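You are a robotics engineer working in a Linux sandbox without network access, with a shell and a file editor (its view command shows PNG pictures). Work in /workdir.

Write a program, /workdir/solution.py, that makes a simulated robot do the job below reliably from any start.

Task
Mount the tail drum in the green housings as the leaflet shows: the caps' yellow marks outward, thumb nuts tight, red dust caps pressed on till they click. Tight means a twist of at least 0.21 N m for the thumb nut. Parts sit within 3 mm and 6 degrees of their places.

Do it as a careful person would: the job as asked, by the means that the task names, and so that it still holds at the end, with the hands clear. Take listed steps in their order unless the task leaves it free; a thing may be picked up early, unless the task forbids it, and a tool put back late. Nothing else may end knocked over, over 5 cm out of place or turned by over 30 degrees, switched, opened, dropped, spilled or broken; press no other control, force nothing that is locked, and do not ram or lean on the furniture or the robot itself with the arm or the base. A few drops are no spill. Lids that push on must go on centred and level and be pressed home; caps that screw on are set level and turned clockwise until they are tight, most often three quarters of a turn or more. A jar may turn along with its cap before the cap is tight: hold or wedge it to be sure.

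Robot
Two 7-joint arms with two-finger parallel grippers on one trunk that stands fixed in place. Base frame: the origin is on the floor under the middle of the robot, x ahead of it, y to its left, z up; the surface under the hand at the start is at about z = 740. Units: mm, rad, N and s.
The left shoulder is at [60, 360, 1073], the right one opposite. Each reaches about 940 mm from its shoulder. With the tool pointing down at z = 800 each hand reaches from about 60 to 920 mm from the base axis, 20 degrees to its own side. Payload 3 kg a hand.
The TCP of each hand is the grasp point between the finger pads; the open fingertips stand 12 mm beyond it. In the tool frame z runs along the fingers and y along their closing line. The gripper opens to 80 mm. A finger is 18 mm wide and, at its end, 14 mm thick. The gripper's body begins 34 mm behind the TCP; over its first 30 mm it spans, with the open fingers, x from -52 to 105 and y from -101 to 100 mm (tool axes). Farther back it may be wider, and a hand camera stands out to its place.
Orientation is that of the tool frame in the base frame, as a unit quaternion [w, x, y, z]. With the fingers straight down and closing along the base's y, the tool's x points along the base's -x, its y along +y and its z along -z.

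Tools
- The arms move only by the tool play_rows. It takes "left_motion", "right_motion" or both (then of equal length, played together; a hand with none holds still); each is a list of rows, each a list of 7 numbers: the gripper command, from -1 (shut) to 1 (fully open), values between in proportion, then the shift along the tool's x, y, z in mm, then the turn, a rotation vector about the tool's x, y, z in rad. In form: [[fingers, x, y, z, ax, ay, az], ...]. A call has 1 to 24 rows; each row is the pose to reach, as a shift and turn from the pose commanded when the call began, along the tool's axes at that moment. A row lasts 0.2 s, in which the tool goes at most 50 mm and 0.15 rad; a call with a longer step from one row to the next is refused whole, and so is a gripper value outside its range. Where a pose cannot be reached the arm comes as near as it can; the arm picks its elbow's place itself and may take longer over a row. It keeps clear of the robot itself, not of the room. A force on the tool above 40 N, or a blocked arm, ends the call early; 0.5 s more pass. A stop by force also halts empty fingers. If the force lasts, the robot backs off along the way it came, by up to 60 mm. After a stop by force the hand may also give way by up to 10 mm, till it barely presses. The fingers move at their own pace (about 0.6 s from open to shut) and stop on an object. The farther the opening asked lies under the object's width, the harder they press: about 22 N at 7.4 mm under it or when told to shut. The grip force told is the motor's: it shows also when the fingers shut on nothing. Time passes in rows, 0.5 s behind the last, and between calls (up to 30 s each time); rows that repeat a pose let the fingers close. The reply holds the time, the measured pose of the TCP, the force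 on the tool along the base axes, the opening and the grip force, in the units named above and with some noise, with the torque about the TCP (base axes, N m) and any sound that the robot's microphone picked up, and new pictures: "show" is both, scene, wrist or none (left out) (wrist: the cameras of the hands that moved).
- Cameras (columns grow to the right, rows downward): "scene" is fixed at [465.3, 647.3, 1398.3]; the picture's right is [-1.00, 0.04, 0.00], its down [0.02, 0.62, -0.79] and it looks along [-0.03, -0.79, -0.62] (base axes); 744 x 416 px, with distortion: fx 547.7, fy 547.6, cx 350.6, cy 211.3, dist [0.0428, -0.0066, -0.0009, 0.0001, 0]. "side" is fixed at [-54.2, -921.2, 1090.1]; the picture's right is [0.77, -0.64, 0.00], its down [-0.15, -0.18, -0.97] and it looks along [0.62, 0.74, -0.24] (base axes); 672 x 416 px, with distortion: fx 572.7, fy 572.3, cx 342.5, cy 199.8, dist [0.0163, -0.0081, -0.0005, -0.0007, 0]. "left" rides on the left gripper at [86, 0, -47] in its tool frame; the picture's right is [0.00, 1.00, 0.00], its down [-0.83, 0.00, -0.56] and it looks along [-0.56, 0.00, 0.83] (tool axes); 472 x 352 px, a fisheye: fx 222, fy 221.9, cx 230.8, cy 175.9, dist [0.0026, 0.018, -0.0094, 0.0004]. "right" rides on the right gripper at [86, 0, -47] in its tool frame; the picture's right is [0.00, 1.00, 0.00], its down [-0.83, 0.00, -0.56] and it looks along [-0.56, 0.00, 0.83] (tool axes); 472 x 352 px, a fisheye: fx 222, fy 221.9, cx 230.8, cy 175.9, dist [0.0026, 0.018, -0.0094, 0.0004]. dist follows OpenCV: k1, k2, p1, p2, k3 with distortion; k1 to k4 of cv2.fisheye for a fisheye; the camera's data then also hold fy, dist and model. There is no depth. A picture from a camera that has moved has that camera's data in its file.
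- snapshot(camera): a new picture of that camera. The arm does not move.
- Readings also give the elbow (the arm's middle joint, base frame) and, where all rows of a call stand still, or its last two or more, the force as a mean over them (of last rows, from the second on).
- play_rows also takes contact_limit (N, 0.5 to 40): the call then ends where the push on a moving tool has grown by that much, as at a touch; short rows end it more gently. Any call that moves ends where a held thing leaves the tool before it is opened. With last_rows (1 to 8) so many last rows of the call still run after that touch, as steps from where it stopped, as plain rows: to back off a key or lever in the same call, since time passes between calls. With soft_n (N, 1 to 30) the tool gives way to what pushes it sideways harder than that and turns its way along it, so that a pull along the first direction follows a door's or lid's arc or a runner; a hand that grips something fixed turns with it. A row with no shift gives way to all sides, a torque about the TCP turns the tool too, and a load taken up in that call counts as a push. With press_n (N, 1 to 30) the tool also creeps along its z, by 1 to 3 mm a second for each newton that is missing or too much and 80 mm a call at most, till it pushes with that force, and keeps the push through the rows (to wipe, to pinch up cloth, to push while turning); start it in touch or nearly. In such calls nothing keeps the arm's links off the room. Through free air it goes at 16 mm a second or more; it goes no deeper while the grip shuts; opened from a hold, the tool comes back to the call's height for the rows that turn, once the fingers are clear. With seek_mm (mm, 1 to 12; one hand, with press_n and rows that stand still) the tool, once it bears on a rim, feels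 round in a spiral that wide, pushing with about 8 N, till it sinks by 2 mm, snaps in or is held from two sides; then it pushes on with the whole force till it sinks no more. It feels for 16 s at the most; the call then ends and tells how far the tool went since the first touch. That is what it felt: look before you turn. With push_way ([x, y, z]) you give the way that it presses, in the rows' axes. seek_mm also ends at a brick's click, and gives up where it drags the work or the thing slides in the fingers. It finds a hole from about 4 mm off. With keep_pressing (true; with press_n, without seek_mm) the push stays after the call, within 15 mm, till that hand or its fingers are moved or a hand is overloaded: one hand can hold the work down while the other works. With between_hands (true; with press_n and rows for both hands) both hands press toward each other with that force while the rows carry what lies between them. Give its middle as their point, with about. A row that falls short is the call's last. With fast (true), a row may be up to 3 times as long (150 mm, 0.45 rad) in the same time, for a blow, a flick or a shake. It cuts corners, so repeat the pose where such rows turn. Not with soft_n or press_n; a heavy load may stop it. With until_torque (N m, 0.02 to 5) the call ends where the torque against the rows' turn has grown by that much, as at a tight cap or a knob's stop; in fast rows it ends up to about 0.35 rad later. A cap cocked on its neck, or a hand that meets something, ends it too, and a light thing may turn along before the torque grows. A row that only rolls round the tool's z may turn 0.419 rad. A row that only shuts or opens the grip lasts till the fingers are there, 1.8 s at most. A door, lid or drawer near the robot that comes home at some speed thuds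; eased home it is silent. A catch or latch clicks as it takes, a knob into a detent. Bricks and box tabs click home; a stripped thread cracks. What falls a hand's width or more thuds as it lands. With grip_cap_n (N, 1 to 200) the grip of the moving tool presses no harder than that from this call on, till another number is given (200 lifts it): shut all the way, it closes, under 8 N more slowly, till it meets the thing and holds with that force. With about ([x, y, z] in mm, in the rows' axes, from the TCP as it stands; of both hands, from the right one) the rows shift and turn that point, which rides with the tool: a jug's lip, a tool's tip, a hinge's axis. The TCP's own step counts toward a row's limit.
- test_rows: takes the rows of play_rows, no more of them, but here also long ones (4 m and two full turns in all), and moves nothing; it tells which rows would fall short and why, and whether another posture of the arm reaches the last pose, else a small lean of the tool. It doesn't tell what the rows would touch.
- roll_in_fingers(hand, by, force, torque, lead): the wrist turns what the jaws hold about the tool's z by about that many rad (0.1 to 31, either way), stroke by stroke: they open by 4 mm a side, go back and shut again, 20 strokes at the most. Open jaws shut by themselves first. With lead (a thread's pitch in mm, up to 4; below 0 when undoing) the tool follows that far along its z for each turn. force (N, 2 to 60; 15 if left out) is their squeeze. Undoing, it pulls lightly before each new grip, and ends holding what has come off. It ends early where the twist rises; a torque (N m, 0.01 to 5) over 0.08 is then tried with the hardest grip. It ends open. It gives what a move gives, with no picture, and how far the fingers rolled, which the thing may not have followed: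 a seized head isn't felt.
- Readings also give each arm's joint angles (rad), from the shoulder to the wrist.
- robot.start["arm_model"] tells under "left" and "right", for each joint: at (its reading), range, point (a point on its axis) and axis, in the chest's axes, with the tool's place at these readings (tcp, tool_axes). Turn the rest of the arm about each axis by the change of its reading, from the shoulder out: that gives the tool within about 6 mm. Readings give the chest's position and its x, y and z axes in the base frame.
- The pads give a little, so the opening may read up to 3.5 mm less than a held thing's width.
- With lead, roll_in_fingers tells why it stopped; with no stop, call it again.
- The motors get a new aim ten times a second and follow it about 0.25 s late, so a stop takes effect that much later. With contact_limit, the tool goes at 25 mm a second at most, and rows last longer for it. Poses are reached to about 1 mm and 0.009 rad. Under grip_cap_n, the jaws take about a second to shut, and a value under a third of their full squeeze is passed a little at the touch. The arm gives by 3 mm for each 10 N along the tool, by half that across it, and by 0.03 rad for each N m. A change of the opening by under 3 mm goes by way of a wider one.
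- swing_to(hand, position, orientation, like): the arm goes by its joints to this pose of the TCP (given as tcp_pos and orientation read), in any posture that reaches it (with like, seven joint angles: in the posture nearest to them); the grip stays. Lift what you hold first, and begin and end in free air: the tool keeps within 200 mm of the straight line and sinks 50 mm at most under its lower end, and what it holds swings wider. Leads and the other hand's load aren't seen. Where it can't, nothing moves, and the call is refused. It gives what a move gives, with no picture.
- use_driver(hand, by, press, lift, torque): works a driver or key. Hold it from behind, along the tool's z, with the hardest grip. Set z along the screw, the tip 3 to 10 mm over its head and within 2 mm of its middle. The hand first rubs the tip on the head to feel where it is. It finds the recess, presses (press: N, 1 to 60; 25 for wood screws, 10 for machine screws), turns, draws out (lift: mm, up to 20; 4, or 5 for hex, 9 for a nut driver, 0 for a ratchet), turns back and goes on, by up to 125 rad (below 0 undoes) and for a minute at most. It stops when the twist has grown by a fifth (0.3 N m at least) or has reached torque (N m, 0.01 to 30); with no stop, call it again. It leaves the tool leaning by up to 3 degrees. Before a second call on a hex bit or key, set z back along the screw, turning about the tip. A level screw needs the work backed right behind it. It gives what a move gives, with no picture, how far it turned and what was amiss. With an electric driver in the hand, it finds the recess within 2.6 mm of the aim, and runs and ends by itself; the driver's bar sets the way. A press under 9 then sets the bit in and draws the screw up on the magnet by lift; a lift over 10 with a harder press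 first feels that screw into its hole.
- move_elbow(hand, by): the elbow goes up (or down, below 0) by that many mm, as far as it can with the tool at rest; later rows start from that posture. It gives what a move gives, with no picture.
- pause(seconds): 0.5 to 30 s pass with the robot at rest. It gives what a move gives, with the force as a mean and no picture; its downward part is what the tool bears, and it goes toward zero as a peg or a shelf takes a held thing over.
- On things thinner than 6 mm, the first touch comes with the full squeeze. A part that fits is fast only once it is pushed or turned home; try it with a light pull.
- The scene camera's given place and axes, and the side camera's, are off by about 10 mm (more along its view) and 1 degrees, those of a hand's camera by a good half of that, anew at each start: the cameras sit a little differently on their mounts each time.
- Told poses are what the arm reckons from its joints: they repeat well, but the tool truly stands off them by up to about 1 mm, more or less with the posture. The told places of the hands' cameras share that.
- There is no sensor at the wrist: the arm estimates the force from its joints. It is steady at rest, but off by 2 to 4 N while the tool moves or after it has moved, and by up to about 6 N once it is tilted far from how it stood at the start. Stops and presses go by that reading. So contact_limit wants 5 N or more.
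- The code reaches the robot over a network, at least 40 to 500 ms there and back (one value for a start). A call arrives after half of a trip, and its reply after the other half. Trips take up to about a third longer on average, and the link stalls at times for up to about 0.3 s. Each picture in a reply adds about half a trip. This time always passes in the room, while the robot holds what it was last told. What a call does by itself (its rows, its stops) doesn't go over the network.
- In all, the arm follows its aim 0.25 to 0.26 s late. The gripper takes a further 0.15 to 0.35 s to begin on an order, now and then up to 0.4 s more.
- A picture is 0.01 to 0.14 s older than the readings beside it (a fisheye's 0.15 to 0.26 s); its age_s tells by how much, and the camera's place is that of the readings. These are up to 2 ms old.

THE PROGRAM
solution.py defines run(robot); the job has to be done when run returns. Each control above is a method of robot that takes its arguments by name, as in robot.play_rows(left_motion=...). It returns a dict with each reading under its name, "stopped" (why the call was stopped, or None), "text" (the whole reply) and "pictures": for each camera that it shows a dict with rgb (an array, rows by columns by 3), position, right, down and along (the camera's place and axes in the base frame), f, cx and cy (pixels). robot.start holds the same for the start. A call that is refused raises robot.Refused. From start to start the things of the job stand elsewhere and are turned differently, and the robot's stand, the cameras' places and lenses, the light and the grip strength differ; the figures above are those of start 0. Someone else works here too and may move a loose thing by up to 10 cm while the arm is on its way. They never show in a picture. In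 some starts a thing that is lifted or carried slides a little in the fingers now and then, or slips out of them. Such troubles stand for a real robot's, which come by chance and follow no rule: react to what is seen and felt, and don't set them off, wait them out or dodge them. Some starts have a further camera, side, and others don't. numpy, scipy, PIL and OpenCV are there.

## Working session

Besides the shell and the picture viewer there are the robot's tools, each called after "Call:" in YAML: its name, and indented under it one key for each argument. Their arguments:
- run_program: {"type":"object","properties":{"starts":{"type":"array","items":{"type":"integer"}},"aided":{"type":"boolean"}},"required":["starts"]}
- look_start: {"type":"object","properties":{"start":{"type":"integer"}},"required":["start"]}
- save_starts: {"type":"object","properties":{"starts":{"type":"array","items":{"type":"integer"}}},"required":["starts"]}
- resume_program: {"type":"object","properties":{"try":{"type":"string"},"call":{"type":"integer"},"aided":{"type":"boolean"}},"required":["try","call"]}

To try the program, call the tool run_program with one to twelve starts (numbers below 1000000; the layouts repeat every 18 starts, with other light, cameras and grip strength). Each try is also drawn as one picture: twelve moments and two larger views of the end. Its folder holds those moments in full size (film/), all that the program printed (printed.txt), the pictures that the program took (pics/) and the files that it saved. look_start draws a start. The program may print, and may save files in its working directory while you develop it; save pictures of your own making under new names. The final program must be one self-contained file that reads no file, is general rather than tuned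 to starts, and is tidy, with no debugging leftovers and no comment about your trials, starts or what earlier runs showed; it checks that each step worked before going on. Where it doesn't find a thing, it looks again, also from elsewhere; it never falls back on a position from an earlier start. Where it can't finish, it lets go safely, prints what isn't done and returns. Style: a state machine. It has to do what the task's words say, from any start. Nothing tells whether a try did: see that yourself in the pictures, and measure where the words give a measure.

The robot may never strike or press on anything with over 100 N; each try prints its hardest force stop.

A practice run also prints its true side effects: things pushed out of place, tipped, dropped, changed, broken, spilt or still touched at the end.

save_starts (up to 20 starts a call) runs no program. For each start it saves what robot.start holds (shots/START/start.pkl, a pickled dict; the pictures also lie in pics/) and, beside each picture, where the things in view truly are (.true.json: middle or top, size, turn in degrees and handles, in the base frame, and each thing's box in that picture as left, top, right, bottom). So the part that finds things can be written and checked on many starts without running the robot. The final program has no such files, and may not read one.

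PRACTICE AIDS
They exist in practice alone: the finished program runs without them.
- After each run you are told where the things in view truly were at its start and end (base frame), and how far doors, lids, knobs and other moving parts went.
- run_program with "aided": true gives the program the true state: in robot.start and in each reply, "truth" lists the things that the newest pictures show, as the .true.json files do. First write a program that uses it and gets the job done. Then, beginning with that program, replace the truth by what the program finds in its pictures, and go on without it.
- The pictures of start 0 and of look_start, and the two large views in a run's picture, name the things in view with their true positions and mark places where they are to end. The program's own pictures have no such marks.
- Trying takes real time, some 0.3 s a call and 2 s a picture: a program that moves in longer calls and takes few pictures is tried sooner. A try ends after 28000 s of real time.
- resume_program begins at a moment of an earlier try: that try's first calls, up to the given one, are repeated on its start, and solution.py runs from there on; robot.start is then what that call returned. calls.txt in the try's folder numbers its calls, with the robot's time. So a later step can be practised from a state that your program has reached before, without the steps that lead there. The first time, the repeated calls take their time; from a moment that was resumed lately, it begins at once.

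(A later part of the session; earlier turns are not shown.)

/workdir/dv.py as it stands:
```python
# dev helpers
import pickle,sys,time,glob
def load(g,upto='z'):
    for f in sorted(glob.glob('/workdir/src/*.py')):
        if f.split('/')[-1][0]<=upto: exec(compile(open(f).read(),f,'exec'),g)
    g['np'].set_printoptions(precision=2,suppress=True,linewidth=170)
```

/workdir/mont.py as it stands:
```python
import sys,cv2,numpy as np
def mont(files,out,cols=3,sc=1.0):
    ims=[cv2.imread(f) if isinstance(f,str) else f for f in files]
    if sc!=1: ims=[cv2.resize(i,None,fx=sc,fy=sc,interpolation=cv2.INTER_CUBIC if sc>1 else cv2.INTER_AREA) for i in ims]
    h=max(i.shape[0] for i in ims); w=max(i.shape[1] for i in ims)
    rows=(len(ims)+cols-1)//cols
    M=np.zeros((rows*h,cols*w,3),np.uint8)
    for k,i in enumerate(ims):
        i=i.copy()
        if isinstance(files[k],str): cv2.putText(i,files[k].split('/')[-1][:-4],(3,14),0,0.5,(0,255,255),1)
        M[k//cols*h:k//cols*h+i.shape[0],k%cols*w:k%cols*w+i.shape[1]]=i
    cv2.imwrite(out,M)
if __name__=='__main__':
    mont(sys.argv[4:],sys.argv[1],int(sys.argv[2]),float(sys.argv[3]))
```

```bash
cd /workdir; cat src/d_calib.py src/e_find.py; cat hook.py dev.py exp5.py sh.py s1.py s3.py
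```

```text
# ---------------------------------------------------------------- how a camera really sits

GRAIN_CELL = 0.7


def wood_grain(view, grid):
    """The bench's fine pattern as seen from above, and where the view shows bare wood."""
    pixels = view.project(grid)
    rgb = sample(view.rgb, pixels, cv2.INTER_CUBIC).clip(0) + 1
    grey, soft = rgb.sum(2), cv2.GaussianBlur(rgb, (0, 0), 2)
    fine = cv2.GaussianBlur(grey, (0, 0), 1.0) / cv2.GaussianBlur(grey, (0, 0), 4) - 1
    red, yellow = soft[..., 0] / soft[..., 1], soft[..., 1] / soft[..., 2]
    bare = (red > 1.05) & (red < 1.8) & (yellow > 1.2) & (yellow < 2.6) & (np.abs(fine) < 0.08)
    bare &= view.inside(pixels) & (np.linalg.norm(grid - view.pose.p, axis=-1) < 280)
    bare = cv2.erode(bare.astype(np.uint8), np.ones((7, 7)))
    return fine * bare, bare


def match_peak(scores):
    """The place of a clear peak in a map of scores, from the map's middle, or None."""
    _, top, _, (x, y) = cv2.minMaxLoc(scores)
    if top < 0.55 or min(x, y) == 0 or max(x, y) == len(scores) - 1:
        return None
    s = scores[y - 1:y + 2, x - 1:x + 2]
    mixed = (s[0, 0] + s[2, 2] - s[0, 2] - s[2, 0]) / 4
    curvature = [[s[1, 0] + s[1, 2] - 2 * top, mixed], [mixed, s[0, 1] + s[2, 1] - 2 * top]]
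    fine = np.linalg.lstsq(curvature, [(s[1, 0] - s[1, 2]) / 2, (s[0, 1] - s[2, 1]) / 2], rcond=None)[0]
    return None if np.abs(fine).max() > 1 else np.array([x, y]) - len(scores) // 2 + fine


def grain_tracks(views, centre, reach):
    """Patches of wood that several views show: lists of (view number, ray)."""
    cells, half = 520, 16
    steps = (np.arange(cells) - cells / 2) * GRAIN_CELL
    grid = np.stack([*np.meshgrid(centre[0] + steps, centre[1] + steps), np.full((cells, cells), BENCH)], -1)
    grains, bares = zip(*[wood_grain(view, grid) for view in views])
    whole = [cv2.boxFilter(bare.astype(np.float32), -1, (2 * half + 1,) * 2) > 0.97 for bare in bares]
    wide, tracks = half + reach, []
    for y, x in itertools.product(range(wide + 1, cells - wide - 1, 22), repeat=2):
        seeing = sorted((k for k in range(len(views)) if whole[k][y, x]),
                        key=lambda k: norm(views[k].pose.p - grid[y, x]))
        spots = [(k, grid[y, x]) for k in seeing[:1]]
        for k in seeing[1:]:
            patch = grains[seeing[0]][y - half:y + half + 1, x - half:x + half + 1]
            around = grains[k][y - wide:y + wide + 1, x - wide:x + wide + 1]
            shift = match_peak(cv2.matchTemplate(around, patch, cv2.TM_CCOEFF_NORMED))
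            if shift is not None:
                spots.append((k, grid[y, x] + GRAIN_CELL * np.append(shift, 0)))
        if len(spots) > 1:
            tracks.append([(k, views[k].rays(views[k].project(spot))) for k, spot in spots])
    return tracks


def mount_error(views, centre):
    """The camera's true pose in its told one, from how the wood moves between views, or None."""
    scale, guess = np.repeat([1, 0.01], 3), np.zeros(6)
    for reach, jitter in ((30, False), (8, False), (4, True)):
        tracks = grain_tracks(views, centre, reach)
        if len(tracks) < 25:
            return None
        track = np.array([n for n, spots in enumerate(tracks) for _ in spots])
        source = np.array([k for spots in tracks for k, _ in spots])
        rays = np.array([ray for spots in tracks for _, ray in spots])

        def misfit(x):
            spots, nearness = np.zeros((len(rays), 2)), np.zeros((len(rays), 1))
            for k, view in enumerate(views):
                camera = view.told @ Pose().nudged(x[:6] * scale)
                if jitter:
                    camera = camera.nudged(x[6 * k + 6:6 * k + 12] * scale)
                hits = on_plane(camera, rays[source == k], BENCH)
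                spots[source == k] = hits[:, :2]
                nearness[source == k] = 200 / np.linalg.norm(hits - camera.p, axis=1, keepdims=True)
            means = np.stack([np.bincount(track, column) for column in spots.T], 1) / np.bincount(track)[:, None]
            return np.concatenate([((spots - means[track]) * nearness / (0.15 if jitter else 0.4)).ravel(),
                                   x[:6] / np.repeat([8, 1.5], 3),
                                   (x[6:].reshape(-1, 6) / np.repeat([0.3, 0.15], 3)).ravel()])

        start = np.concatenate([guess, np.zeros(6 * len(views) * jitter)])
        best = least_squares(misfit, start, loss="cauchy" if jitter else "soft_l1", f_scale=1.5, max_nfev=30)
        guess = best.x[:6]
        error = Pose().nudged(guess * scale)
        for view in views:
            view.pose = view.told @ error
    well_seen = np.sum(np.bincount(source) >= 10) >= 4
    return error if well_seen and np.median(np.abs(best.fun[:2 * len(rays)])) < 1.5 else None


# ---------------------------------------------------------------- finding things

COUNTS = {"drum": 1, "shaft": 1, "spacer": 2, "bearing": 2, "disc": 2, "cap": 2, "nut": 4, "dust cap": 2}
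TINTS = {"drum": "black", "shaft": "grey", "spacer": "brass", "bearing": "steel", "disc": "blue",
         "cap": "green", "nut": "brass", "dust cap": "red"}
# How a part can rest: the height of its origin over the bench, and whether its z is upright.
RESTS = {
    "drum": ((28, False), (46.5, False)),
    "shaft": ((28, False), (8, False)),
    "spacer": ((13, False), (12.5, True)),
    "bearing": ((20, False), (7, True)),
    "disc": ((40, False), (4, True)),
    "cap": ((0, True),),
    "nut": ((7.5, True),),
    "dust cap": ((8, True),),
}
CELL = 3.0
FAN = np.array([level(angle)[:2] for angle in np.arange(20) * np.pi / 10])


@dataclass(eq=False)
class Part:
    """A part of the kit where it was last seen."""
    kind: str
    pose: Pose
    merit: float = 1.0

    @property
    def shape(self):
        return SHAPES[self.kind]

    @property
    def upright(self):
        return abs(self.pose.axis[2]) > 0.7

    @property
    def round(self):
        """Whether the part is the same from all sides."""
        return not has_yaw(self.kind, self.upright)


def resting(kind, spot, height, upright, yaw):
    place = [spot[0], spot[1], BENCH + height]
    return Pose(place, turn(yaw * EZ)) if upright else Pose.along(place, level(yaw))


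def floor_grid(centre, half):
    xs, ys = (c + np.arange(-h, h + 1, CELL) for c, h in zip(centre, half))
    return np.stack([*np.meshgrid(xs, ys, indexing="ij"), np.full((len(xs), len(ys)), BENCH)], -1)


def plan_view(views, points, tints):
    """The tints at the points as the views agree on them, the nearer views counting more."""
    total, weights = np.zeros((*points.shape[:-1], len(tints))), np.full(points.shape[:-1], 1e-3)
    for view in views:
        pixels = view.project(points)
        weight = sample(view.clear, pixels) * (250 / np.linalg.norm(points - view.pose.p, axis=-1).clip(200)) ** 4
        total += weight[..., None] * np.stack([sample(view.tints[tint], pixels) for tint in tints], -1)
        weights += weight
    return np.moveaxis(total / weights[..., None], -1, 0).astype(np.float32)


def best_views(views, point, count=4):
    """The nearest views that show this place."""
    around = point + np.array([[0, 0, 0], [12, 0, 0], [-12, 0, 0], [0, 12, 0], [0, -12, 0]])
    showing = [view for view in views if sample(view.clear, view.project(around)).mean() > 0.7]
    showing.sort(key=lambda view: norm(view.pose.p - point))
    return [view for view in showing[:count] if norm(view.pose.p - point) < 1.6 * norm(showing[0].pose.p - point)]


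def outline(pixels, margin):
    """Evenly spread points on the convex outline of each set of pixels, moved out by the margin."""
    corners = np.take_along_axis(pixels, (pixels @ FAN.T).argmax(1)[..., None], 1) + margin * FAN
    corners = np.concatenate([corners, corners[:, :1]], 1)
    run = np.linalg.norm(np.diff(corners, axis=1, prepend=corners[:, :1]), axis=-1).cumsum(1)
    lanes = 2 * np.arange(len(pixels))[:, None]
    known, wanted = (run / run[:, -1:] + lanes).ravel(), np.arange(0.5, 40) / 40 + lanes
    return np.stack([np.interp(wanted, known, corners[..., k].ravel()) for k in (0, 1)], -1)


def colour_match(kind, poses, views):
    """For each pose: how much more of the part's colour lies in its outline than round it, and the wood round it."""
    points = np.array([pose(SHAPES[kind].core) for pose in poses])
    sums = np.zeros((5, len(poses)))
    for view in views:
        pixels = view.project(points)
        around = outline(pixels, 1.5 + 3 * view.focal[0] / norm(view.pose.p - poses[0].p))
        inner, outer = sample(view.clear, pixels), sample(view.clear, around)
        own = view.tints[TINTS[kind]]
        sums += [(sample(own, pixels) * inner).sum(1), inner.sum(1), (sample(own, around) * outer).sum(1),
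                 (sample(view.tints["wood"], around) * outer).sum(1), outer.sum(1)]
    return sums[0] / (sums[1] + 3) - sums[2] / (sums[4] + 1), sums[3] / (sums[4] + 1)


def has_yaw(kind, upright):
    return kind == "cap" or not upright


def footprint_peaks(kind, rest, grid, views):
    """Places and yaws at which the part's footprint matches its colour in the plan view, the best first."""
    own = plan_view(views, grid + EZ * (rest[0] or FLANGE), [TINTS[kind]])[0]
    shape = SHAPES[kind]
    reach = CELL * (np.abs(shape.core).max() // CELL + 6)
    window = floor_grid((0, 0), (reach, reach)) + EZ * (rest[0] or FLANGE - 3)
    yaws, scores = np.arange(0, 180, 7.5) * DEG if has_yaw(kind, rest[1]) else [0.0], []
    for yaw in yaws:
        gap = shape.gap(resting(kind, (0, 0), *rest, yaw).inv(window))
        inner, outer = ramp(gap, 1.5, -1.5), ramp(gap, 2, 5) * ramp(gap, 14, 11)
        scores.append(cv2.filter2D(own, -1, (inner / inner.sum() - outer / outer.sum()).astype(np.float32)))
    score, turned = np.max(scores, 0), np.argmax(scores, 0)
    peaks = map(tuple, np.argwhere((score == ndimage.maximum_filter(score, 9)) & (score > 0.12)))
    return [(grid[peak], yaws[turned[peak]]) for peak in sorted(peaks, key=lambda peak: -score[peak])]


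def slide_onto(kind, rest, spot, yaw, views):
    """The resting pose near this spot and yaw whose outline best holds the part's colour."""
    yaws = (0, -1, 1) if has_yaw(kind, rest[1]) else (0,)
    moves = np.array(list(itertools.product((0, -1, 1), (0, -1, 1), yaws))) * [3, 3, 8 * DEG]
    state = np.array([spot[0], spot[1], yaw])
    for share in (1, 0.7, 0.5, 0.3):
        trials = state + moves * share
        poses = [resting(kind, trial, *rest, trial[2]) for trial in trials]
        contrast, wood = colour_match(kind, poses, views)
        best = contrast.argmax()
        state = trials[best]
    return poses[best], contrast[best] * ramp(wood[best], 0, 0.6)


def marks_outward(pose, views):
    """The cap's pose, turned end for end if its yellow marks are on the other side."""
    strip = np.array([[x, 13.7, FLANGE] for x in (-54, -46, -38, -30, 30, 38, 46, 54)])
    options = [pose, Pose(pose.p, pose.R @ turn(np.pi * EZ))]
    return max(options, key=lambda option: plan_view(views, option(strip), ["brass"]).mean())


def fit_resting(kind, guess, views, off=3.0):
    """Fits a part that rests at a known height."""
    upright = abs(guess.axis[2]) > 0.7
    if kind == "cap":
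        guess = marks_outward(guess, views)
    swing = 0.01 if upright and kind != "cap" else 2.5 * off
    return fit(SHAPES[kind], guess, views, [off, off, 0.4, 0.3, 0.3, swing])


def appraise(kind, guess, views, off=3.0):
    """The part as fitted near the guess, with a merit from its colour and its edges."""
    result = fit_resting(kind, guess, views, off)
    contrast, wood = colour_match(kind, [result.pose], views)
    return Part(kind, result.pose, float(np.sqrt(max(contrast[0], 0) * ramp(wood[0], 0, 0.6)) * result.support))


def find_parts(kind, views, centre, half, ignore=lambda spot: False):
    """Parts of one kind in a rectangle of the bench, the likeliest first."""
    grid, found = floor_grid(centre, half), []
    for rest in RESTS[kind]:
        trials = []
        for spot, yaw in [peak for peak in footprint_peaks(kind, rest, grid, views) if not ignore(peak[0])][:24]:
            near = best_views(views, spot + EZ * rest[0])
            if near:
                trials.append((*slide_onto(kind, rest, spot, yaw, near), yaw, near))
        for pose, colour, yaw, near in sorted(trials, key=lambda trial: -trial[1])[:2 * COUNTS[kind] + 4]:
            if colour > 0.1:
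                guesses = [pose]
                if kind in ("spacer", "bearing") and not rest[1]:
                    guesses += [slide_onto(kind, rest, pose.p, yaw + k * 36 * DEG, near)[0] for k in range(1, 5)]
                found += [appraise(kind, guess, near) for guess in guesses]
    return distinct(found)


def distinct(parts):
    """The parts without the poorer of any two that would fill the same room."""
    kept = []
    for part in sorted(parts, key=lambda part: -part.merit):
        points = part.pose(part.shape.core)
        if not any(np.mean(other.shape.gap(other.pose.inv(points)) < 3) > 0.2 for other in kept):
            kept.append(part)
    return kept


def find_base(views):
    """The base plate with its two housings, its y toward the robot's left."""
    grid = floor_grid((550, 0), (400, 500))
    green, grey = plan_view(views, grid + EZ * (AXIS_HEIGHT - 8), ["green", "grey"])
    kernel_grid, best = floor_grid((0, 0), (120, 120)), (0, None)
    for yaw in np.arange(-88, 90, 4) * DEG:
        x, y, _ = np.abs(np.moveaxis(kernel_grid @ turn(yaw * EZ), -1, 0))
        housings, plate = (x < 58) & (np.abs(y - HOUSING_Y) < 16), (x < 45) & (y < 35)
        score = (cv2.filter2D(green, -1, housings.astype(np.float32) / housings.sum())
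                 * cv2.filter2D(grey, -1, plate.astype(np.float32) / plate.sum()))
        if score.max() > best[0]:
            best = score.max(), Pose(grid.reshape(-1, 3)[score.argmax()] + EZ * AXIS_HEIGHT, turn(yaw * EZ))
    if best[0] < 0.3:
        return None
    near = best_views(views, best[1].p, 6)
    return fit(BASE, best[1], near, [6, 6, 0.5, 0.2, 0.2, 4], reaches=(8, 6, 4, 3, 2, 1.5))
# ---- development hooks
import pickle, time, traceback
np.set_printoptions(precision=2,suppress=True,linewidth=170)
LOG={'views':[],'notes':[],'calls':0}
def pz(p): return (p.p.copy(),p.R.copy())
_look=Arm.look
def look(self):
    new=self.sighting[0] is not self.link.reply
    v=_look(self)
    if new:
        v.n=len(LOG['views'])
        LOG['views'].append(dict(side=self.side,call=LOG['calls'],jpg=cv2.imencode('.png',v.rgb.astype(np.uint8))[1],told=pz(v.told),pose=pz(v.pose),tool=pz(v.tool),width=self.width,focal=v.focal,centre=v.centre,dist=v.dist))
    return v
Arm.look=look
_call=Link.call
def call(self,control,**a):
    r=_call(self,control,**a)
    extra=[l for l in r['text'].split('\n') if l and not l.startswith(('left_','right_','time_s','chest','left joints','right joints','pictures','stops so far'))]
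    if r['stopped'] or extra: print('   [%d t%.0f]'%(LOG['calls'],r['time_s']),control,(r['stopped'] or '').replace('the force on the tool changed by as much as was asked','TOUCH').split(';')[0],[e[:200] for e in extra if not r['stopped'] or r['stopped'] not in e])
    return r
Link.call=call
_fit=fit
def fit(shape,guess,views,*a,**k):
    f=_fit(shape,guess,views,*a,**k)
    name=[n for n,s in SHAPES.items() if s is shape] or ['base' if shape is BASE else '?']
    if LOG.get('on',True): LOG['notes'].append((name[0],[getattr(v,'n',-1) for v in views],pz(guess),pz(f.pose),f.support,f.count))
    return f
def save(): pickle.dump(LOG,open('log.pkl','wb'))
_ch=Arm.check_hold
def check_hold(self,view,screens=()):
    k=self.held.pose; LOG['on']=False; h=_ch(self,view,screens); LOG['on']=True
    r=fit(self.held.shape,view.tool@h,[View.bare(view)],[2.5,1,2.5,.3,3,.5],view.tool.R,screens,reaches=(2,1.5)); f=view.tool.inv@r.pose
    if self.held.kind!='drum' or k is not self.held.pose: print('   hold v%d'%view.n,self.held.kind,'SLID' if k is not self.held.pose else '',k.p,'firm',h.p-k.p,'free',f.p-k.p,'ax',(h.axis*np.sign(h.axis@k.axis)-k.axis)/DEG,'%.2f'%r.support)
    return h
Arm.check_hold=check_hold
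import copy
def bare(v): w=copy.copy(v); w.screens=v.screens[:1]; return w
View.bare=staticmethod(bare)
_pick=Hands.pick
def pick(self,g):
    p=g.part.pose; ok=_pick(self,g); print('pick',g.arm.side,g.part.kind,'cost %.1f'%g.cost,ok,g.part.pose.p,'moved',g.part.pose.p-p.p,'merit %.2f'%g.part.merit,'w',g.arm.width,g.arm.held and g.arm.held.pose.p,'t%.0f'%self.link.reply['time_s']); return ok
Hands.pick=pick
import io,os
class Counting:
    def __init__(s,r): s.r=r; s.n=0
    def __getattr__(s,k):
        v=getattr(s.r,k)
        if k in('start','Refused'): return v
        def f(**a):
            s.n+=1; LOG['calls']=s.n; return v(**a)
        return f
def named():
    d={('g',k):v for k,v in globals().items() if isinstance(v,(type,Shape)) and getattr(v,'__module__','')==Pose.__module__}
    d.update({('s',k):v for k,v in SHAPES.items()}); d.update({('t',k):v for k,v in TRAYS.items()}); d['robot',]=LOG['robot']; return d
View.__getstate__=lambda s:{k:(v.astype(np.uint8) if k=='rgb' else v) for k,v in s.__dict__.items() if k not in('opponent','tints','clear','bare_wood')}
def _ss(s,d): s.__dict__.update(d); s.rgb=s.rgb.astype(np.float32)
View.__setstate__=_ss
def checkpoint(name,obj):
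    ids={id(v):k for k,v in named().items()}
    class P(pickle.Pickler):
        def persistent_id(s,o): return ids.get(id(o)) or (('reply',) if isinstance(o,dict) and 'time_s' in o else None)
    P(open('ck_%d.pkl'%LOG['robot'].n,'wb')).dump(obj)
def restore(path):
    d=named(); d['reply',]=LOG['robot'].start
    class U(pickle.Unpickler):
        def persistent_load(s,k): return d[k]
    LOG['robot'].n=int(path.split('_')[-1][:-4])
    o=U(open(path,'rb')).load()
    H=o[0] if isinstance(o,tuple) else o
    H=getattr(H,'hands',H)
    for a in H.arms: a.sighting=None,None
    return o
_run=globals().get('run')
def run(robot):
    LOG['robot']=Counting(robot)
    try: globals().get('main',_run)(LOG['robot'])
    except Exception: traceback.print_exc(file=__import__('sys').stdout)
    LOG.pop('robot'); save(); print(' '*3000)
# ---- development prints and checkpoints
def wrap_(cls,name,after):
    old=getattr(cls,name)
    def f(self,*a,**k):
        r=old(self,*a,**k); after(self,r,*a,**k); return r
    f.__name__=name; setattr(cls,name,f)
def T_(H): return H.link.reply['time_s']
wrap_(Site,'look_at',lambda s,r,*a,**k: print('   base v%d'%s.views[-1].n,s.bench.base.p,'%.2f'%(heading(s.bench.base.R[:,0])/DEG),'%.2f'%LOG['notes'][-1][4],len(s.views)))
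wrap_(Site,'lower',lambda s,r,*a,**k: print('   lowered',s.arm.held.kind,'%.1f'%s.height()))
wrap_(Site,'find',lambda s,r,seat,*a,**k: print('   find v%d'%s.views[-1].n,seat,r,'%.2f'%LOG['notes'][-1][4]))
_cc=np.corrcoef; CC=[]
def cc(a,b): r=_cc(a,b); CC.append(round(float(r[0,1]),2)); return r
np.corrcoef=cc
def nes(s,r): print('   near v%d'%s.holder.look().n,r,'shaft %.1f'%s.shaft,CC); CC.clear()
wrap_(Stack,'near_end_shift',nes)
wrap_(Stack,'note_miss',lambda s,r: print('MISS',s.feeder.held.kind,s.misses))
wrap_(Stack,'aim',lambda s,r,*a: print('   aim mismatch',s.mismatch))
wrap_(Stack,'thread',lambda s,r,*a: print('   rings',{k:round(float(v),1) for k,v in s.rings.items()}))
wrap_(Hands,'put_down',lambda s,r,*a: print('FERRY put down',s.bench.loose[-1].kind,s.bench.loose[-1].pose.p))
wrap_(Hands,'calibrate',lambda s,r,*a: print('calib',[a.camera_error.p for a in s.arms]))
_ts=Bench.take_stock
def take_stock(s,*a):
    LOG['on']=False; _ts(s,*a); LOG['on']=True
    print('stock',s.base.p,' '.join('%s(%d,%d,%d)%.2f'%(p.kind,*p.pose.p,p.merit) for p in s.loose))
Bench.take_stock=take_stock
_fa=Bench.find_again
def find_again(s,p,v):
    LOG['on']=False; r=_fa(s,p,v); LOG['on']=True; print('AGAIN',p.kind,p.pose.p,'->',r and (r.pose.p,r.pose.axis,round(r.merit,2))); return r
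Bench.find_again=find_again
def truth_(H): return ' '.join('%s(%d,%d,%d|%d,%s)'%(t['name'].split()[-1],*t['centre'],t['yaw'],t.get('tilt')) for t in H.link.reply.get('truth',[]))
def job_run(self,state=State.SURVEY):
    while state is not State.END:
        print('STATE',state.name,'t%.0f'%T_(self.hands),'call',LOG['robot'].n)
        if state is not State.SURVEY: checkpoint(state.name,(self.hands,self,state))
        try: state=self.states[state]() or self.due()
        except Trouble as trouble:
            print(f"TROUBLE While {state.value}: {trouble}.",'t%.0f'%T_(self.hands),'call',LOG['robot'].n,'views',len(LOG['views'])); print('   truth',truth_(self.hands))
            state=self.after_trouble(state)
Job.run=job_run
RESUME=None
def main(robot):
    if RESUME:
        H,J,state=restore(RESUME); J.run(state)
    else: Job(robot).run()
# scan the capture window of the bearings
_thread=Stack.thread
def thread(self,end):
    global AIM_OFFSETS
    kind=self.feeder.held.kind
    if kind=='bearing':
        keep=AIM_OFFSETS; res=[]
        for o in ((0,0),(0,0.8),(0,-0.8),(0,1.6),(0,-1.6),(0.8,0),(-0.8,0),(1.6,0),(-1.6,0)):
            AIM_OFFSETS=(o,)
            tip=self.shaft+end*SHAFT_END; half=7
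            at = tip + half + 5 if end == NEAR else self.rings["bearing", NEAR] + BEARINGS_APART
            axis,held=self.aim(end,tip); before=self.near_end_shift(); reached=self.feed(held,axis,at); after=self.near_end_shift()
            err=axis.inv((self.feeder.pose@held).p)
            depth=end*(tip-reached)+half
            self.withdraw(axis,end,depth+6); shift=self.near_end_shift(); self.note_shift(-end*depth if shift is None else shift)
            print('SCAN',end,o,before,after,shift,'depth %.1f'%depth,'axis',axis.p,'err',err[:2]); self.set_shaft()
        AIM_OFFSETS=keep
    _thread(self,end)
Stack.thread=thread
_due=Job.due
Job.due=lambda s:(State.END if _due(s) is State.CAPS else _due(s))
from dv import *; load(globals()); exec(open('/workdir/dv2.py').read())
a=sys.argv
if len(a)==2:
    L,V=loadrun(a[1]); print(' '.join('%d%s%d:%s'%(v.n,v.side[0],v.call,'+'.join(sorted({n[0][:4] for n in L['notes'] if v.n in n[1]}))) for v in V))
else: show(a[1],eval(a[2]),int(a[3]) if len(a)>3 else 3,int(a[4]) if len(a)>4 else 460,float(a[5]) if len(a)>5 else None)
from dv import *; load(globals()); exec(open('/workdir/dv2.py').read())
L,V=loadrun(sys.argv[1]); ims=[]
for i in eval(sys.argv[2]):
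    v=V[i]; im=(255*(v.rgb/255)**0.8).astype(np.uint8)[:,:,::-1]; x0,y0,x1,y1=eval(sys.argv[3]); s=float(sys.argv[4])
    im=cv2.resize(im[y0:y1,x0:x1],None,fx=s,fy=s,interpolation=cv2.INTER_CUBIC); cv2.putText(im,f'{i}{v.side[0]} c{v.call}',(3,14),0,0.5,(0,255,255),1); ims.append(im)
mont(ims,'/workdir/v/a.png',int(sys.argv[5]))
from dv import *; load(globals()); exec(open('/workdir/dv2.py').read())
# s3.py RUN "[idx]" half scale cols : crops around the TCP
L,V=loadrun(sys.argv[1]); ims=[]; h=int(sys.argv[3]); s=float(sys.argv[4])
for i in eval(sys.argv[2]):
    v=V[i]; im=(255*(v.rgb/255)**0.8).astype(np.uint8)[:,:,::-1]; c=v.project(v.tool([0,0,10])).astype(int)
    M=np.array([[s,0,-(c[0]-h)*s],[0,s,-(c[1]-h)*s]],float); im=cv2.warpAffine(im,M,(int(2*h*s),int(2*h*s)),flags=cv2.INTER_CUBIC)
    cv2.putText(im,f'{i}{v.side[0]} c{v.call}',(3,14),0,0.5,(0,255,255),1); ims.append(im)
mont(ims,'/workdir/v/a.png',int(sys.argv[5]))
```

```bash
cd /workdir; ls runs | tail -8; ls runs/021_start5; grep -v -E '^\s+(hold|near|aim|base)|^SCAN' runs/021_start5/printed.txt | cut -c1-260 | head -120
```

```text
018_start0
019_start0
020_start0
021_start0
021_start15
021_start3
021_start5
021_start8
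calls.txt
ck_117.pkl
ck_123.pkl
ck_14.pkl
ck_157.pkl
ck_257.pkl
ck_34.pkl
ck_347.pkl
ck_451.pkl
ck_460.pkl
ck_480.pkl
ck_497.pkl
ck_50.pkl
ck_503.pkl
ck_520.pkl
ck_526.pkl
ck_543.pkl
ck_549.pkl
ck_566.pkl
ck_572.pkl
ck_589.pkl
ck_72.pkl
ck_77.pkl
ck_84.pkl
film
film.png
log.pkl
pics
printed.txt
solution.py
STATE SURVEY t0 call 0
calib [array([ 4.45, -5.63, -6.9 ]), array([ 1.9 , -1.1 , -7.02])]
stock [560.1   18.38 783.9 ] drum(531,254,767)0.70 shaft(368,-45,767)0.55 spacer(415,199,752)0.60 spacer(687,-183,752)0.45 bearing(455,108,759)0.40 bearing(354,-388,759)0.39 disc(409,243,779)0.64 disc(418,-297,779)0.54 cap(526,-196,739)0.57 cap(642,216,739)0.3
STATE DRUM t38 call 14
pick left spacer cost 6.2 True [416.68 200.92 752.82] moved [1.22 1.21 0.02] merit 0.54 w 25.0 [-1.72 -0.    5.53] t60
FERRY put down spacer [ 349.17 -250.45  753.67]
pick left drum cost 0.1 True [531.77 254.75 767.87] moved [0.62 0.38 0.07] merit 0.61 w 55.8 [0.78 0.   1.63] t87
STATE SHAFT t92 call 34
pick right shaft cost 0.0 True [369.34 -44.71 767.69] moved [ 0.79  1.26 -0.21] merit 0.58 w 15.2 [-0.4  -0.    2.63] t105
STATE RINGS t129 call 50
pick right spacer cost 0.3 True [ 347.83 -248.4   753.54] moved [-1.35  2.05 -0.12] merit 0.50 w 25.0 [0.52 0.   0.93] t148
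   rings {('spacer', 1): 51.9}
STATE RINGS t166 call 72
   [77 t174] play_rows stopped in row 1 (right hand): the force on the tool passed its limit at 40 N (the readings are from after the stop) []
TROUBLE While putting on the spacers and bearings: a move was stopped in row 1 (right hand): the force on the tool passed its limit at 40 N (the readings are from after the stop); the commanded pose is now the measured one. t174 call 77 views 51
   truth drum(509,55,985|0,90) shaft(501,55,985|-180,97) spacer(561,56,984|-180,71) bearing(456,111,760|-12,0) disc(410,245,780|-90,0) cap(640,218,763|170,0) spacer(687,-182,753|75,0) bearing(354,-386,760|-54,0) disc(419,-295,780|-96,0) cap(526,-195,763|159,0)
STATE RECOVER t174 call 77
stock [559.51  18.08 784.04] disc(409,243,779)0.64 disc(418,-297,779)0.54 cap(526,-196,739)0.57 cap(642,216,739)0.33 nut(611,-256,747)0.59 nut(689,-113,747)0.56 nut(670,5,747)0.54 nut(346,376,747)0.50 dust cap(481,220,747)0.66 dust cap(623,-178,747)0.57 spacer
STATE RINGS t189 call 84
   [88 t200] play_rows stopped in row 3 (right hand): TOUCH []
pick right spacer cost 4.7 False [ 686.95 -183.84  752.81] moved [ 0.23  0.06 -0.1 ] merit 0.50 w 35.1 None t201
   [92 t206] play_rows stopped in row 5 (right hand): TOUCH []
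pick right spacer cost 7.2 False [ 686.86 -183.21  752.7 ] moved [-0.09  0.63 -0.12] merit 0.48 w 35.1 None t207
   [96 t211] play_rows stopped in row 6 (right hand): TOUCH []
pick right spacer cost 10.3 False [ 686.94 -183.28  752.58] moved [ 0.08 -0.07 -0.11] merit 0.49 w 35.1 None t212
   [100 t217] play_rows stopped in row 6 (right hand): TOUCH []
pick right spacer cost 12.5 False [ 686.67 -183.17  752.49] moved [-0.26  0.11 -0.09] merit 0.51 w 35.1 None t218
   [104 t223] play_rows stopped in row 6 (right hand): TOUCH []
pick right spacer cost 15.3 False [ 686.86 -183.07  752.41] moved [ 0.19  0.09 -0.08] merit 0.50 w 35.1 None t224
   [108 t229] play_rows stopped in row 6 (right hand): TOUCH []
pick right spacer cost 18.2 False [ 686.79 -183.17  752.31] moved [-0.07 -0.1  -0.1 ] merit 0.51 w 35.1 None t230
   [112 t235] play_rows stopped in row 7 (right hand): TOUCH []
pick right spacer cost 21.1 False [ 687.01 -182.95  752.21] moved [ 0.22  0.22 -0.1 ] merit 0.51 w 35.1 None t236
   [116 t241] play_rows stopped in row 7 (right hand): TOUCH []
pick right spacer cost 24.2 False [ 687.34 -182.72  752.19] moved [ 0.33  0.23 -0.02] merit 0.51 w 35.1 None t243
TROUBLE While putting on the spacers and bearings: no spacer could be taken. t243 call 117 views 72
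   truth drum(509,136,985|0,90) shaft(501,136,985|-180,97) spacer(561,136,984|-180,70) bearing(456,111,760|-12,0) disc(410,245,780|-90,0) cap(640,218,763|170,0) spacer(687,-182,753|75,0) bearing(354,-386,760|-54,0) disc(419,-295,780|-96,0) cap(526,-195,763|159
STATE RECOVER t243 call 117
stock [559.44  18.62 783.96] disc(409,243,779)0.64 disc(418,-297,779)0.54 cap(526,-196,739)0.57 cap(642,216,739)0.33 nut(611,-256,747)0.59 nut(689,-113,747)0.56 nut(670,5,747)0.54 nut(346,376,747)0.50 dust cap(481,220,747)0.66 dust cap(623,-178,747)0.57 spacer
STATE RINGS t256 call 123
   [127 t267] play_rows stopped in row 8 (right hand): TOUCH []
pick right spacer cost 28.4 False [ 686.44 -184.03  752.87] moved [-0.09 -0.89 -0.08] merit 0.53 w 35.1 None t269
   [131 t274] play_rows stopped in row 8 (right hand): TOUCH []
pick right spacer cost 30.0 False [ 686.79 -183.01  752.77] moved [ 0.34  1.02 -0.09] merit 0.52 w 35.1 None t275
   [135 t280] play_rows stopped in row 8 (right hand): TOUCH []
pick right spacer cost 33.0 False [ 686.82 -183.37  752.63] moved [ 0.03 -0.37 -0.14] merit 0.54 w 35.1 None t281
   [139 t287] play_rows stopped in row 10 (right hand): TOUCH []
pick right spacer cost 35.9 False [ 687.22 -182.99  752.5 ] moved [ 0.4   0.39 -0.12] merit 0.51 w 35.1 None t288
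   [143 t294] play_rows stopped in row 12 (right hand): TOUCH []
pick right spacer cost 38.7 True [ 686.87 -182.85  752.38] moved [-0.35  0.13 -0.12] merit 0.53 w 25.0 [-0.65 -0.    0.88] t297
   rings {('spacer', 1): 51.9, ('spacer', -1): -50.8}
STATE RINGS t320 call 157
pick right bearing cost 1.7 True [ 353.81 -387.27  759.81] moved [ 0.26  0.22 -0.11] merit 0.51 w 39.4 [ 0.6 -0.   5.3] t334
MISS bearing 1
   rings {('spacer', 1): 51.9, ('spacer', -1): -50.8}
STATE RINGS t454 call 257
   rings {('spacer', 1): 51.9, ('spacer', -1): -50.8, ('bearing', -1): -74.1}
STATE RINGS t565 call 347
pick right bearing cost 1.9 True [456.63 109.76 760.01] moved [ 0.84 -0.39  0.07] merit 0.30 w 39.4 [ 0.42  0.   -0.24] t586
   rings {('spacer', 1): 51.9, ('spacer', -1): -50.8, ('bearing', -1): -70.8, ('bearing', 1): 76.5}
STATE SEAT t698 call 451
   lowered drum -1.1
   find v283 drum [-0.07  0.87 -1.71] 0.46
STATE DISCS t718 call 460
   find v285 left bearing [-0.2   0.51  0.11] 0.59
pick left disc cost 0.3 True [410.34 244.45 779.67] moved [1.31 0.57 0.02] merit 0.75 w 7.4 [ 0.24  0.   26.88] t738
   [477 t748] play_rows stopped in row 9 (left hand): TOUCH []
   lowered disc 5.0
   find v290 left disc [ 0.19 -0.8   0.21] 0.58
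STATE DISCS t752 call 480
   find v292 right bearing None 0.19
   find v293 right bearing None 0.18
   find v294 right bearing None 0.18
TROUBLE While fitting the end discs: the right bearing does not go in against its lip. t779 call 497 views 295
   truth drum(560,18,782|-90,2) shaft(560,21,783|90,153) spacer(560,-34,783|90,172) bearing(657,-151,747|-108,90) disc(560,103,784|-90,0) cap(640,218,763|170,0) spacer(560,69,783|-90,171) bearing(560,91,784|90,154) disc(419,-295,780|-96,0) cap(526,-195,763|159
STATE RECOVER t779 call 497
stock [559.41  18.69 783.97] disc(418,-297,779)0.57 cap(525,-197,739)0.58 cap(639,216,739)0.56 nut(671,5,747)0.60 nut(611,-256,747)0.60 nut(688,-114,747)0.56 nut(347,376,747)0.54 dust cap(482,221,748)0.67 dust cap(630,-198,747)0.64
STATE DISCS t793 call 503
   find v304 right bearing None 0.19
   find v305 right bearing None 0.17
   find v306 right bearing None 0.18
TROUBLE While fitting the end discs: the right bearing does not go in against its lip. t822 call 520 views 307
   truth drum(560,18,782|-90,2) shaft(560,21,783|90,153) spacer(560,-34,783|90,172) bearing(657,-151,747|-108,90) disc(560,103,784|-90,0) cap(640,218,763|170,0) spacer(560,69,783|-90,171) bearing(560,91,784|90,154) disc(419,-295,780|-96,0) cap(526,-195,763|159
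STATE RECOVER t822 call 520
stock [559.63  18.53 783.96] disc(418,-298,779)0.53 cap(640,216,739)0.55 cap(527,-198,739)0.38 nut(611,-256,747)0.64 nut(671,6,747)0.61 nut(346,376,747)0.55 nut(688,-114,747)0.52 dust cap(482,221,748)0.66 dust cap(630,-198,747)0.63
STATE DISCS t836 call 526
   find v316 right bearing None 0.18
   find v317 right bearing None 0.18
   find v318 right bearing None 0.17
TROUBLE While fitting the end discs: the right bearing does not go in against its lip. t864 call 543 views 319
   truth drum(560,18,782|-90,2) shaft(560,21,783|90,153) spacer(560,-34,783|90,172) bearing(657,-151,747|-108,90) disc(560,103,784|-90,0) cap(640,218,763|170,0) spacer(560,69,783|-90,171) bearing(560,91,784|90,154) disc(419,-295,780|-96,0) cap(526,-195,763|159
STATE RECOVER t864 call 543
stock [559.87  18.6  784.05] disc(418,-297,779)0.53 cap(525,-197,739)0.53 cap(639,217,740)0.50 nut(347,376,747)0.70 nut(611,-255,747)0.60 nut(670,5,747)0.58 nut(688,-113,747)0.54 dust cap(482,220,747)0.62 dust cap(630,-198,747)0.62
STATE DISCS t878 call 549
   find v328 right bearing None 0.18
   find v329 right bearing None 0.18
   find v330 right bearing None 0.17
TROUBLE While fitting the end discs: the right bearing does not go in against its lip. t906 call 566 views 331
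   truth drum(560,18,782|-90,2) shaft(560,21,783|90,153) spacer(560,-34,783|90,172) bearing(657,-151,747|-108,90) disc(560,103,784|-90,0) cap(640,218,763|170,0) spacer(560,69,783|-90,171) bearing(560,91,784|90,154) disc(419,-295,780|-96,0) cap(526,-195,763|159
STATE RECOVER t906 call 566
stock [559.7   18.55 783.95] disc(419,-297,779)0.57 cap(525,-197,739)0.57 cap(639,216,739)0.53 nut(611,-256,747)0.60 nut(346,376,747)0.55 nut(671,5,747)0.52 nut(688,-114,747)0.49 dust cap(630,-198,747)0.64 dust cap(482,221,748)0.59
STATE DISCS t920 call 572
   find v340 right bearing None 0.17
   find v341 right bearing None 0.16
   find v342 right bearing None 0.18
TROUBLE While fitting the end discs: the right bearing does not go in against its lip. t948 call 589 views 343
   truth drum(560,18,782|-90,2) shaft(560,21,783|90,153) spacer(560,-34,783|90,172) bearing(657,-151,747|-108,90) disc(560,103,784|-90,0) cap(640,218,763|170,0) spacer(560,69,783|-90,171) bearing(560,91,784|90,154) disc(419,-295,780|-96,0) cap(526,-195,763|159
STATE FINISH t948 call 589
Not done: fitting the end discs; fitting the caps; fitting and tightening the thumb nuts; pressing on the dust caps; the last look at the work.
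                                                                                                                                                                                                                                                                    
```

```bash
cd /workdir; sed -n 68,92p runs/021_start5/calls.txt | cut -c1-220; python sh.py 021_start5 | cut -c1-1500; cat dv2.py
```

```text
68 160.2 s snapshot
69 162.4 s play_rows
70 162.5 s snapshot
71 164.4 s play_rows
72 165.9 s play_rows
73 166.0 s snapshot
74 167.2 s play_rows
75 172.6 s play_rows
76 173.4 s play_rows
77 174.5 s play_rows
78 176.3 s play_rows
79 179.1 s play_rows
80 180.3 s play_rows
81 183.1 s play_rows
82 185.1 s play_rows
83 187.3 s play_rows
84 189.3 s play_rows
85 194.1 s snapshot
86 198.0 s play_rows
87 198.9 s play_rows
88 200.1 s play_rows
89 201.1 s play_rows
90 203.1 s play_rows
91 204.0 s play_rows
92 205.5 s play_rows
0l1:base 1r1:base 2l2: 3r2: 4l3: 5r3: 6l4: 7r4: 8l5: 9r5: 10l6: 11r6: 12l7: 13r7: 14l8: 15r8: 16l9: 17r9: 18l11: 19r11:base 20l12:base 21r12:base 22l13:base 23r13:base 24l14:base 25r14: 26l16:spac 27l18:spac 28l22:spac 29l29:drum 30l31:drum 31l34:drum 32r36:shaf 33r38:shaf 34l43:drum 35r44:drum+shaf 36r45:drum+shaf 37r47: 38l51:drum 39r53: 40l56:drum 41r57:spac 42r59:spac 43l63:drum 44r64:drum+shaf+spac 45r65:drum+shaf+spac 46r67: 47l68:drum 48l70:drum 49l73:drum 50r76:spac 51r81:base 52r82:base 53r83:base 54r84:base 55l85:drum 56r86:spac 57r88:spac 58r90:spac 59r92:spac 60r94:spac 61r96:spac 62r98:spac 63r100:spac 64r102:spac 65r104:spac 66r106:spac 67r108:spac 68r110:spac 69r112:spac 70r114:spac 71r116:spac 72r120: 73r121:base 74r122:base 75r123: 76l124:drum 77r125:spac 78r127:spac 79r129:spac 80r131:spac 81r133:spac 82r135:spac 83r137:spac 84r139:spac 85r141:spac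 86r143:spac 87l148:drum 88r149:drum+shaf+spac 89r150:drum+shaf+spac 90r152: 91l153:drum 92l155:drum 93l158:drum 94r160:bear 95r162:bear 96l167:drum 97r168:bear+drum+shaf 98r169:bear+drum+shaf 99r171: 100l172:drum 101l174:drum 102l176:drum 103r177:bear+drum+shaf 104r178:bear+drum+shaf 105r180: 106l181:drum 107l183:drum 108l185:drum 109r186:bear+drum+shaf 110r187:bear+drum+shaf 111r189: 112l190:drum 113l192:drum 114l194:drum 115r195:bear+drum+shaf 116r196:bear+drum+shaf 117r198: 118l199:drum 119l201:drum 120l203:drum 121r204:bear+drum+shaf 122r205:bear+drum+shaf 123r207: 124l208:drum 125l210:drum 126l212:drum 127r21
from mont import mont
def R_of(q): return Rotation.from_quat([q[1],q[2],q[3],q[0]]).as_matrix()
def overlay(view,items,zoom=None,size=420,gam=0.8):
    """items: (shape,pose); zoom: (centre3d, half mm)"""
    im=(255*(view.rgb/255)**gam).astype(np.uint8)[:,:,::-1]
    if zoom is not None:
        c=view.project(zoom[0]); h=zoom[1]*222/norm(np.array(zoom[0])-view.pose.p); s=size/(2*h); o=c-h; W=H=size
    else: s=size/352; o=np.zeros(2); W,H=int(472*s),size
    im=cv2.warpAffine(im,np.array([[s,0,-o[0]*s],[0,s,-o[1]*s]]),(W,H),flags=cv2.INTER_CUBIC)
    for k,(sh,po) in enumerate(items):
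        P,_=shown_edges(sh,po,view)
        for q in (view.project(P)-o)*s: cv2.circle(im,(int(q[0]*8),int(q[1]*8)),7,[(255,255,0),(255,0,255),(0,255,0),(0,0,255)][k%4],-1,cv2.LINE_AA,3)
    return im
def views0():
    sys.path.insert(0,'/workdir')
    V,_=pickle.load(open('/workdir/v/views0.pkl','rb')); out=[]
    for v in V:
        w=View(v.pic); w.pose=Pose(v.p,v.R); out.append(w)
    return out
def shapefit(make,p0,guess,views,spread,axes=np.eye(3),step=0.2,rounds=4):
    """fit shape parameters together with the pose (dev)"""
    p=np.array(p0,float); pose=guess
    for r in range(rounds):
        pose=fit(make(*p),pose if r else guess,views,spread,axes).pose
        sh=make(*p); J=[];O=[];T=[]
        from scipy.spatial import cKDTree
        for v in views:
            P,Tn=shown_edges(sh,pose,v)
            if len(P)<8: continue
            n,o,s=seek_edges(v,P,Tn,2.5); px=v.project(P); cols=[]
            for k in range(len(p)):
                q=p.copy(); q[k]+=0.02; P2,_=shown_edges(make(*q),pose,v)
                d,i=cKDTree(P2).query(P); cols.append(np.where(d<0.1,((v.project(P2[i])-px)*n).sum(1)/0.02,0))
            pull=np.stack([((v.project(P+0.1*e)-px)*n).sum(1) for e in np.eye(3)],1)*10
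            J.append(np.hstack([np.array(cols).T,pull@axes,np.cross(P-pose.p,pull)@axes*DEG])); O.append(o); T.append(np.tanh(s/.06)**2)
        J=np.vstack(J);O=np.concatenate(O);T=np.concatenate(T); x=np.zeros(J.shape[1])
        pr=np.diag(np.concatenate([np.full(len(p),.3),10/np.array(spread,float)**2]))
        for _ in range(5):
            w=T/(1+((O-J@x)/.8)**2)**2; x=np.linalg.solve(J.T*w@J+pr,J.T*w@O)
        p+=x[:len(p)]
    f=fit(make(*p),pose,views,spread,axes)
    return p,f
def loadrun(d):
    d=d if '/' in d else glob.glob('/workdir/runs/'+d)[-1]
    L=pickle.load(open(d+'/log.pkl','rb')); V=[]
    for n,l in enumerate(L['views']):
        v=View.__new__(View); v.rgb=cv2.imdecode(l['jpg'],1).astype(np.float32); v.n=n; v.side=l['side']; v.call=l['call']; v.width=l['width']
        v.told,v.pose,v.tool=Pose(*l['told']),Pose(*l['pose']),Pose(*l['tool']); v.focal,v.centre,v.dist=l['focal'],l['centre'],l['dist']
        v.screens=[(hand_shape(l['width']),v.tool)]; V.append(v)
    return L,V
def shape_of(n): return BASE if n=='base' else SHAPES.get(n)
def show(d,idx,cols=3,size=460,zoom=None):
    L,V=loadrun(d); ims=[]
    for i in idx:
        i%=len(V)
        N=[n for n in L['notes'] if i in n[1] and shape_of(n[0])]
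        last={}
        for n in N: last[n[0],tuple((n[3][0]/15).round())]=n
        items=[(shape_of(n[0]),Pose(*n[3])) for n in last.values()]
        im=overlay(V[i],items,(items[-1][1].p,zoom) if zoom and items else None,size)
        cv2.putText(im,f'{i} {V[i].side[0]} c{V[i].call} '+' '.join('%s %.2f'%(n[0],n[4]) for n in last.values()),(3,14),0,0.45,(0,255,255),1); ims.append(im)
    mont(ims,'/workdir/v/a.png',cols)
KIND={'tail drum':'drum','drum shaft':'shaft','brass spacer':'spacer','ball bearing':'bearing','end disc':'disc','housing cap':'cap','thumb nut':'nut','dust cap':'dust cap'}
def truth_pose(t):
    k=KIND[t['name']]; c=np.array(t['centre'],float)
    if k=='cap': return Pose(c-[0,0,23],turn(EZ*(t['yaw']-90)*DEG))
    if k in('nut','dust cap') or (k=='bearing' and c[2]<756): return Pose(c)
    return Pose.along(c,level(t['yaw']*DEG))
def dataset(i,tags=('high',)):
    d=glob.glob(f'/workdir/runs/00[56]_start{i}')[0]; cal=pickle.load(open('/workdir/v/cal.pkl','rb')); V=[]
    for l in pickle.load(open(d+'/log.pkl','rb')):
        if l['tag'] in tags:
            h=l['cam']; v=View(l['pic']); x=cal[d[9:],h]; v.pose=v.told@Pose(x[:3],turn(x[3:]/100)); v.side=h
            v.tool=Pose(l['last'][h+'_tcp_pos'],R_of(l['last'][h+'_orientation'])); v.screens=[(hand_shape(80),v.tool)]; V.append(v)
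    return V,[(KIND[t['name']],truth_pose(t)) for t in pickle.load(open('/workdir/v/truth.pkl','rb'))[i]]
```

```bash
cd /workdir; python sh.py 021_start5 "[50,56,57,59,70,86]" 3 420
```

```text
(no output)
```

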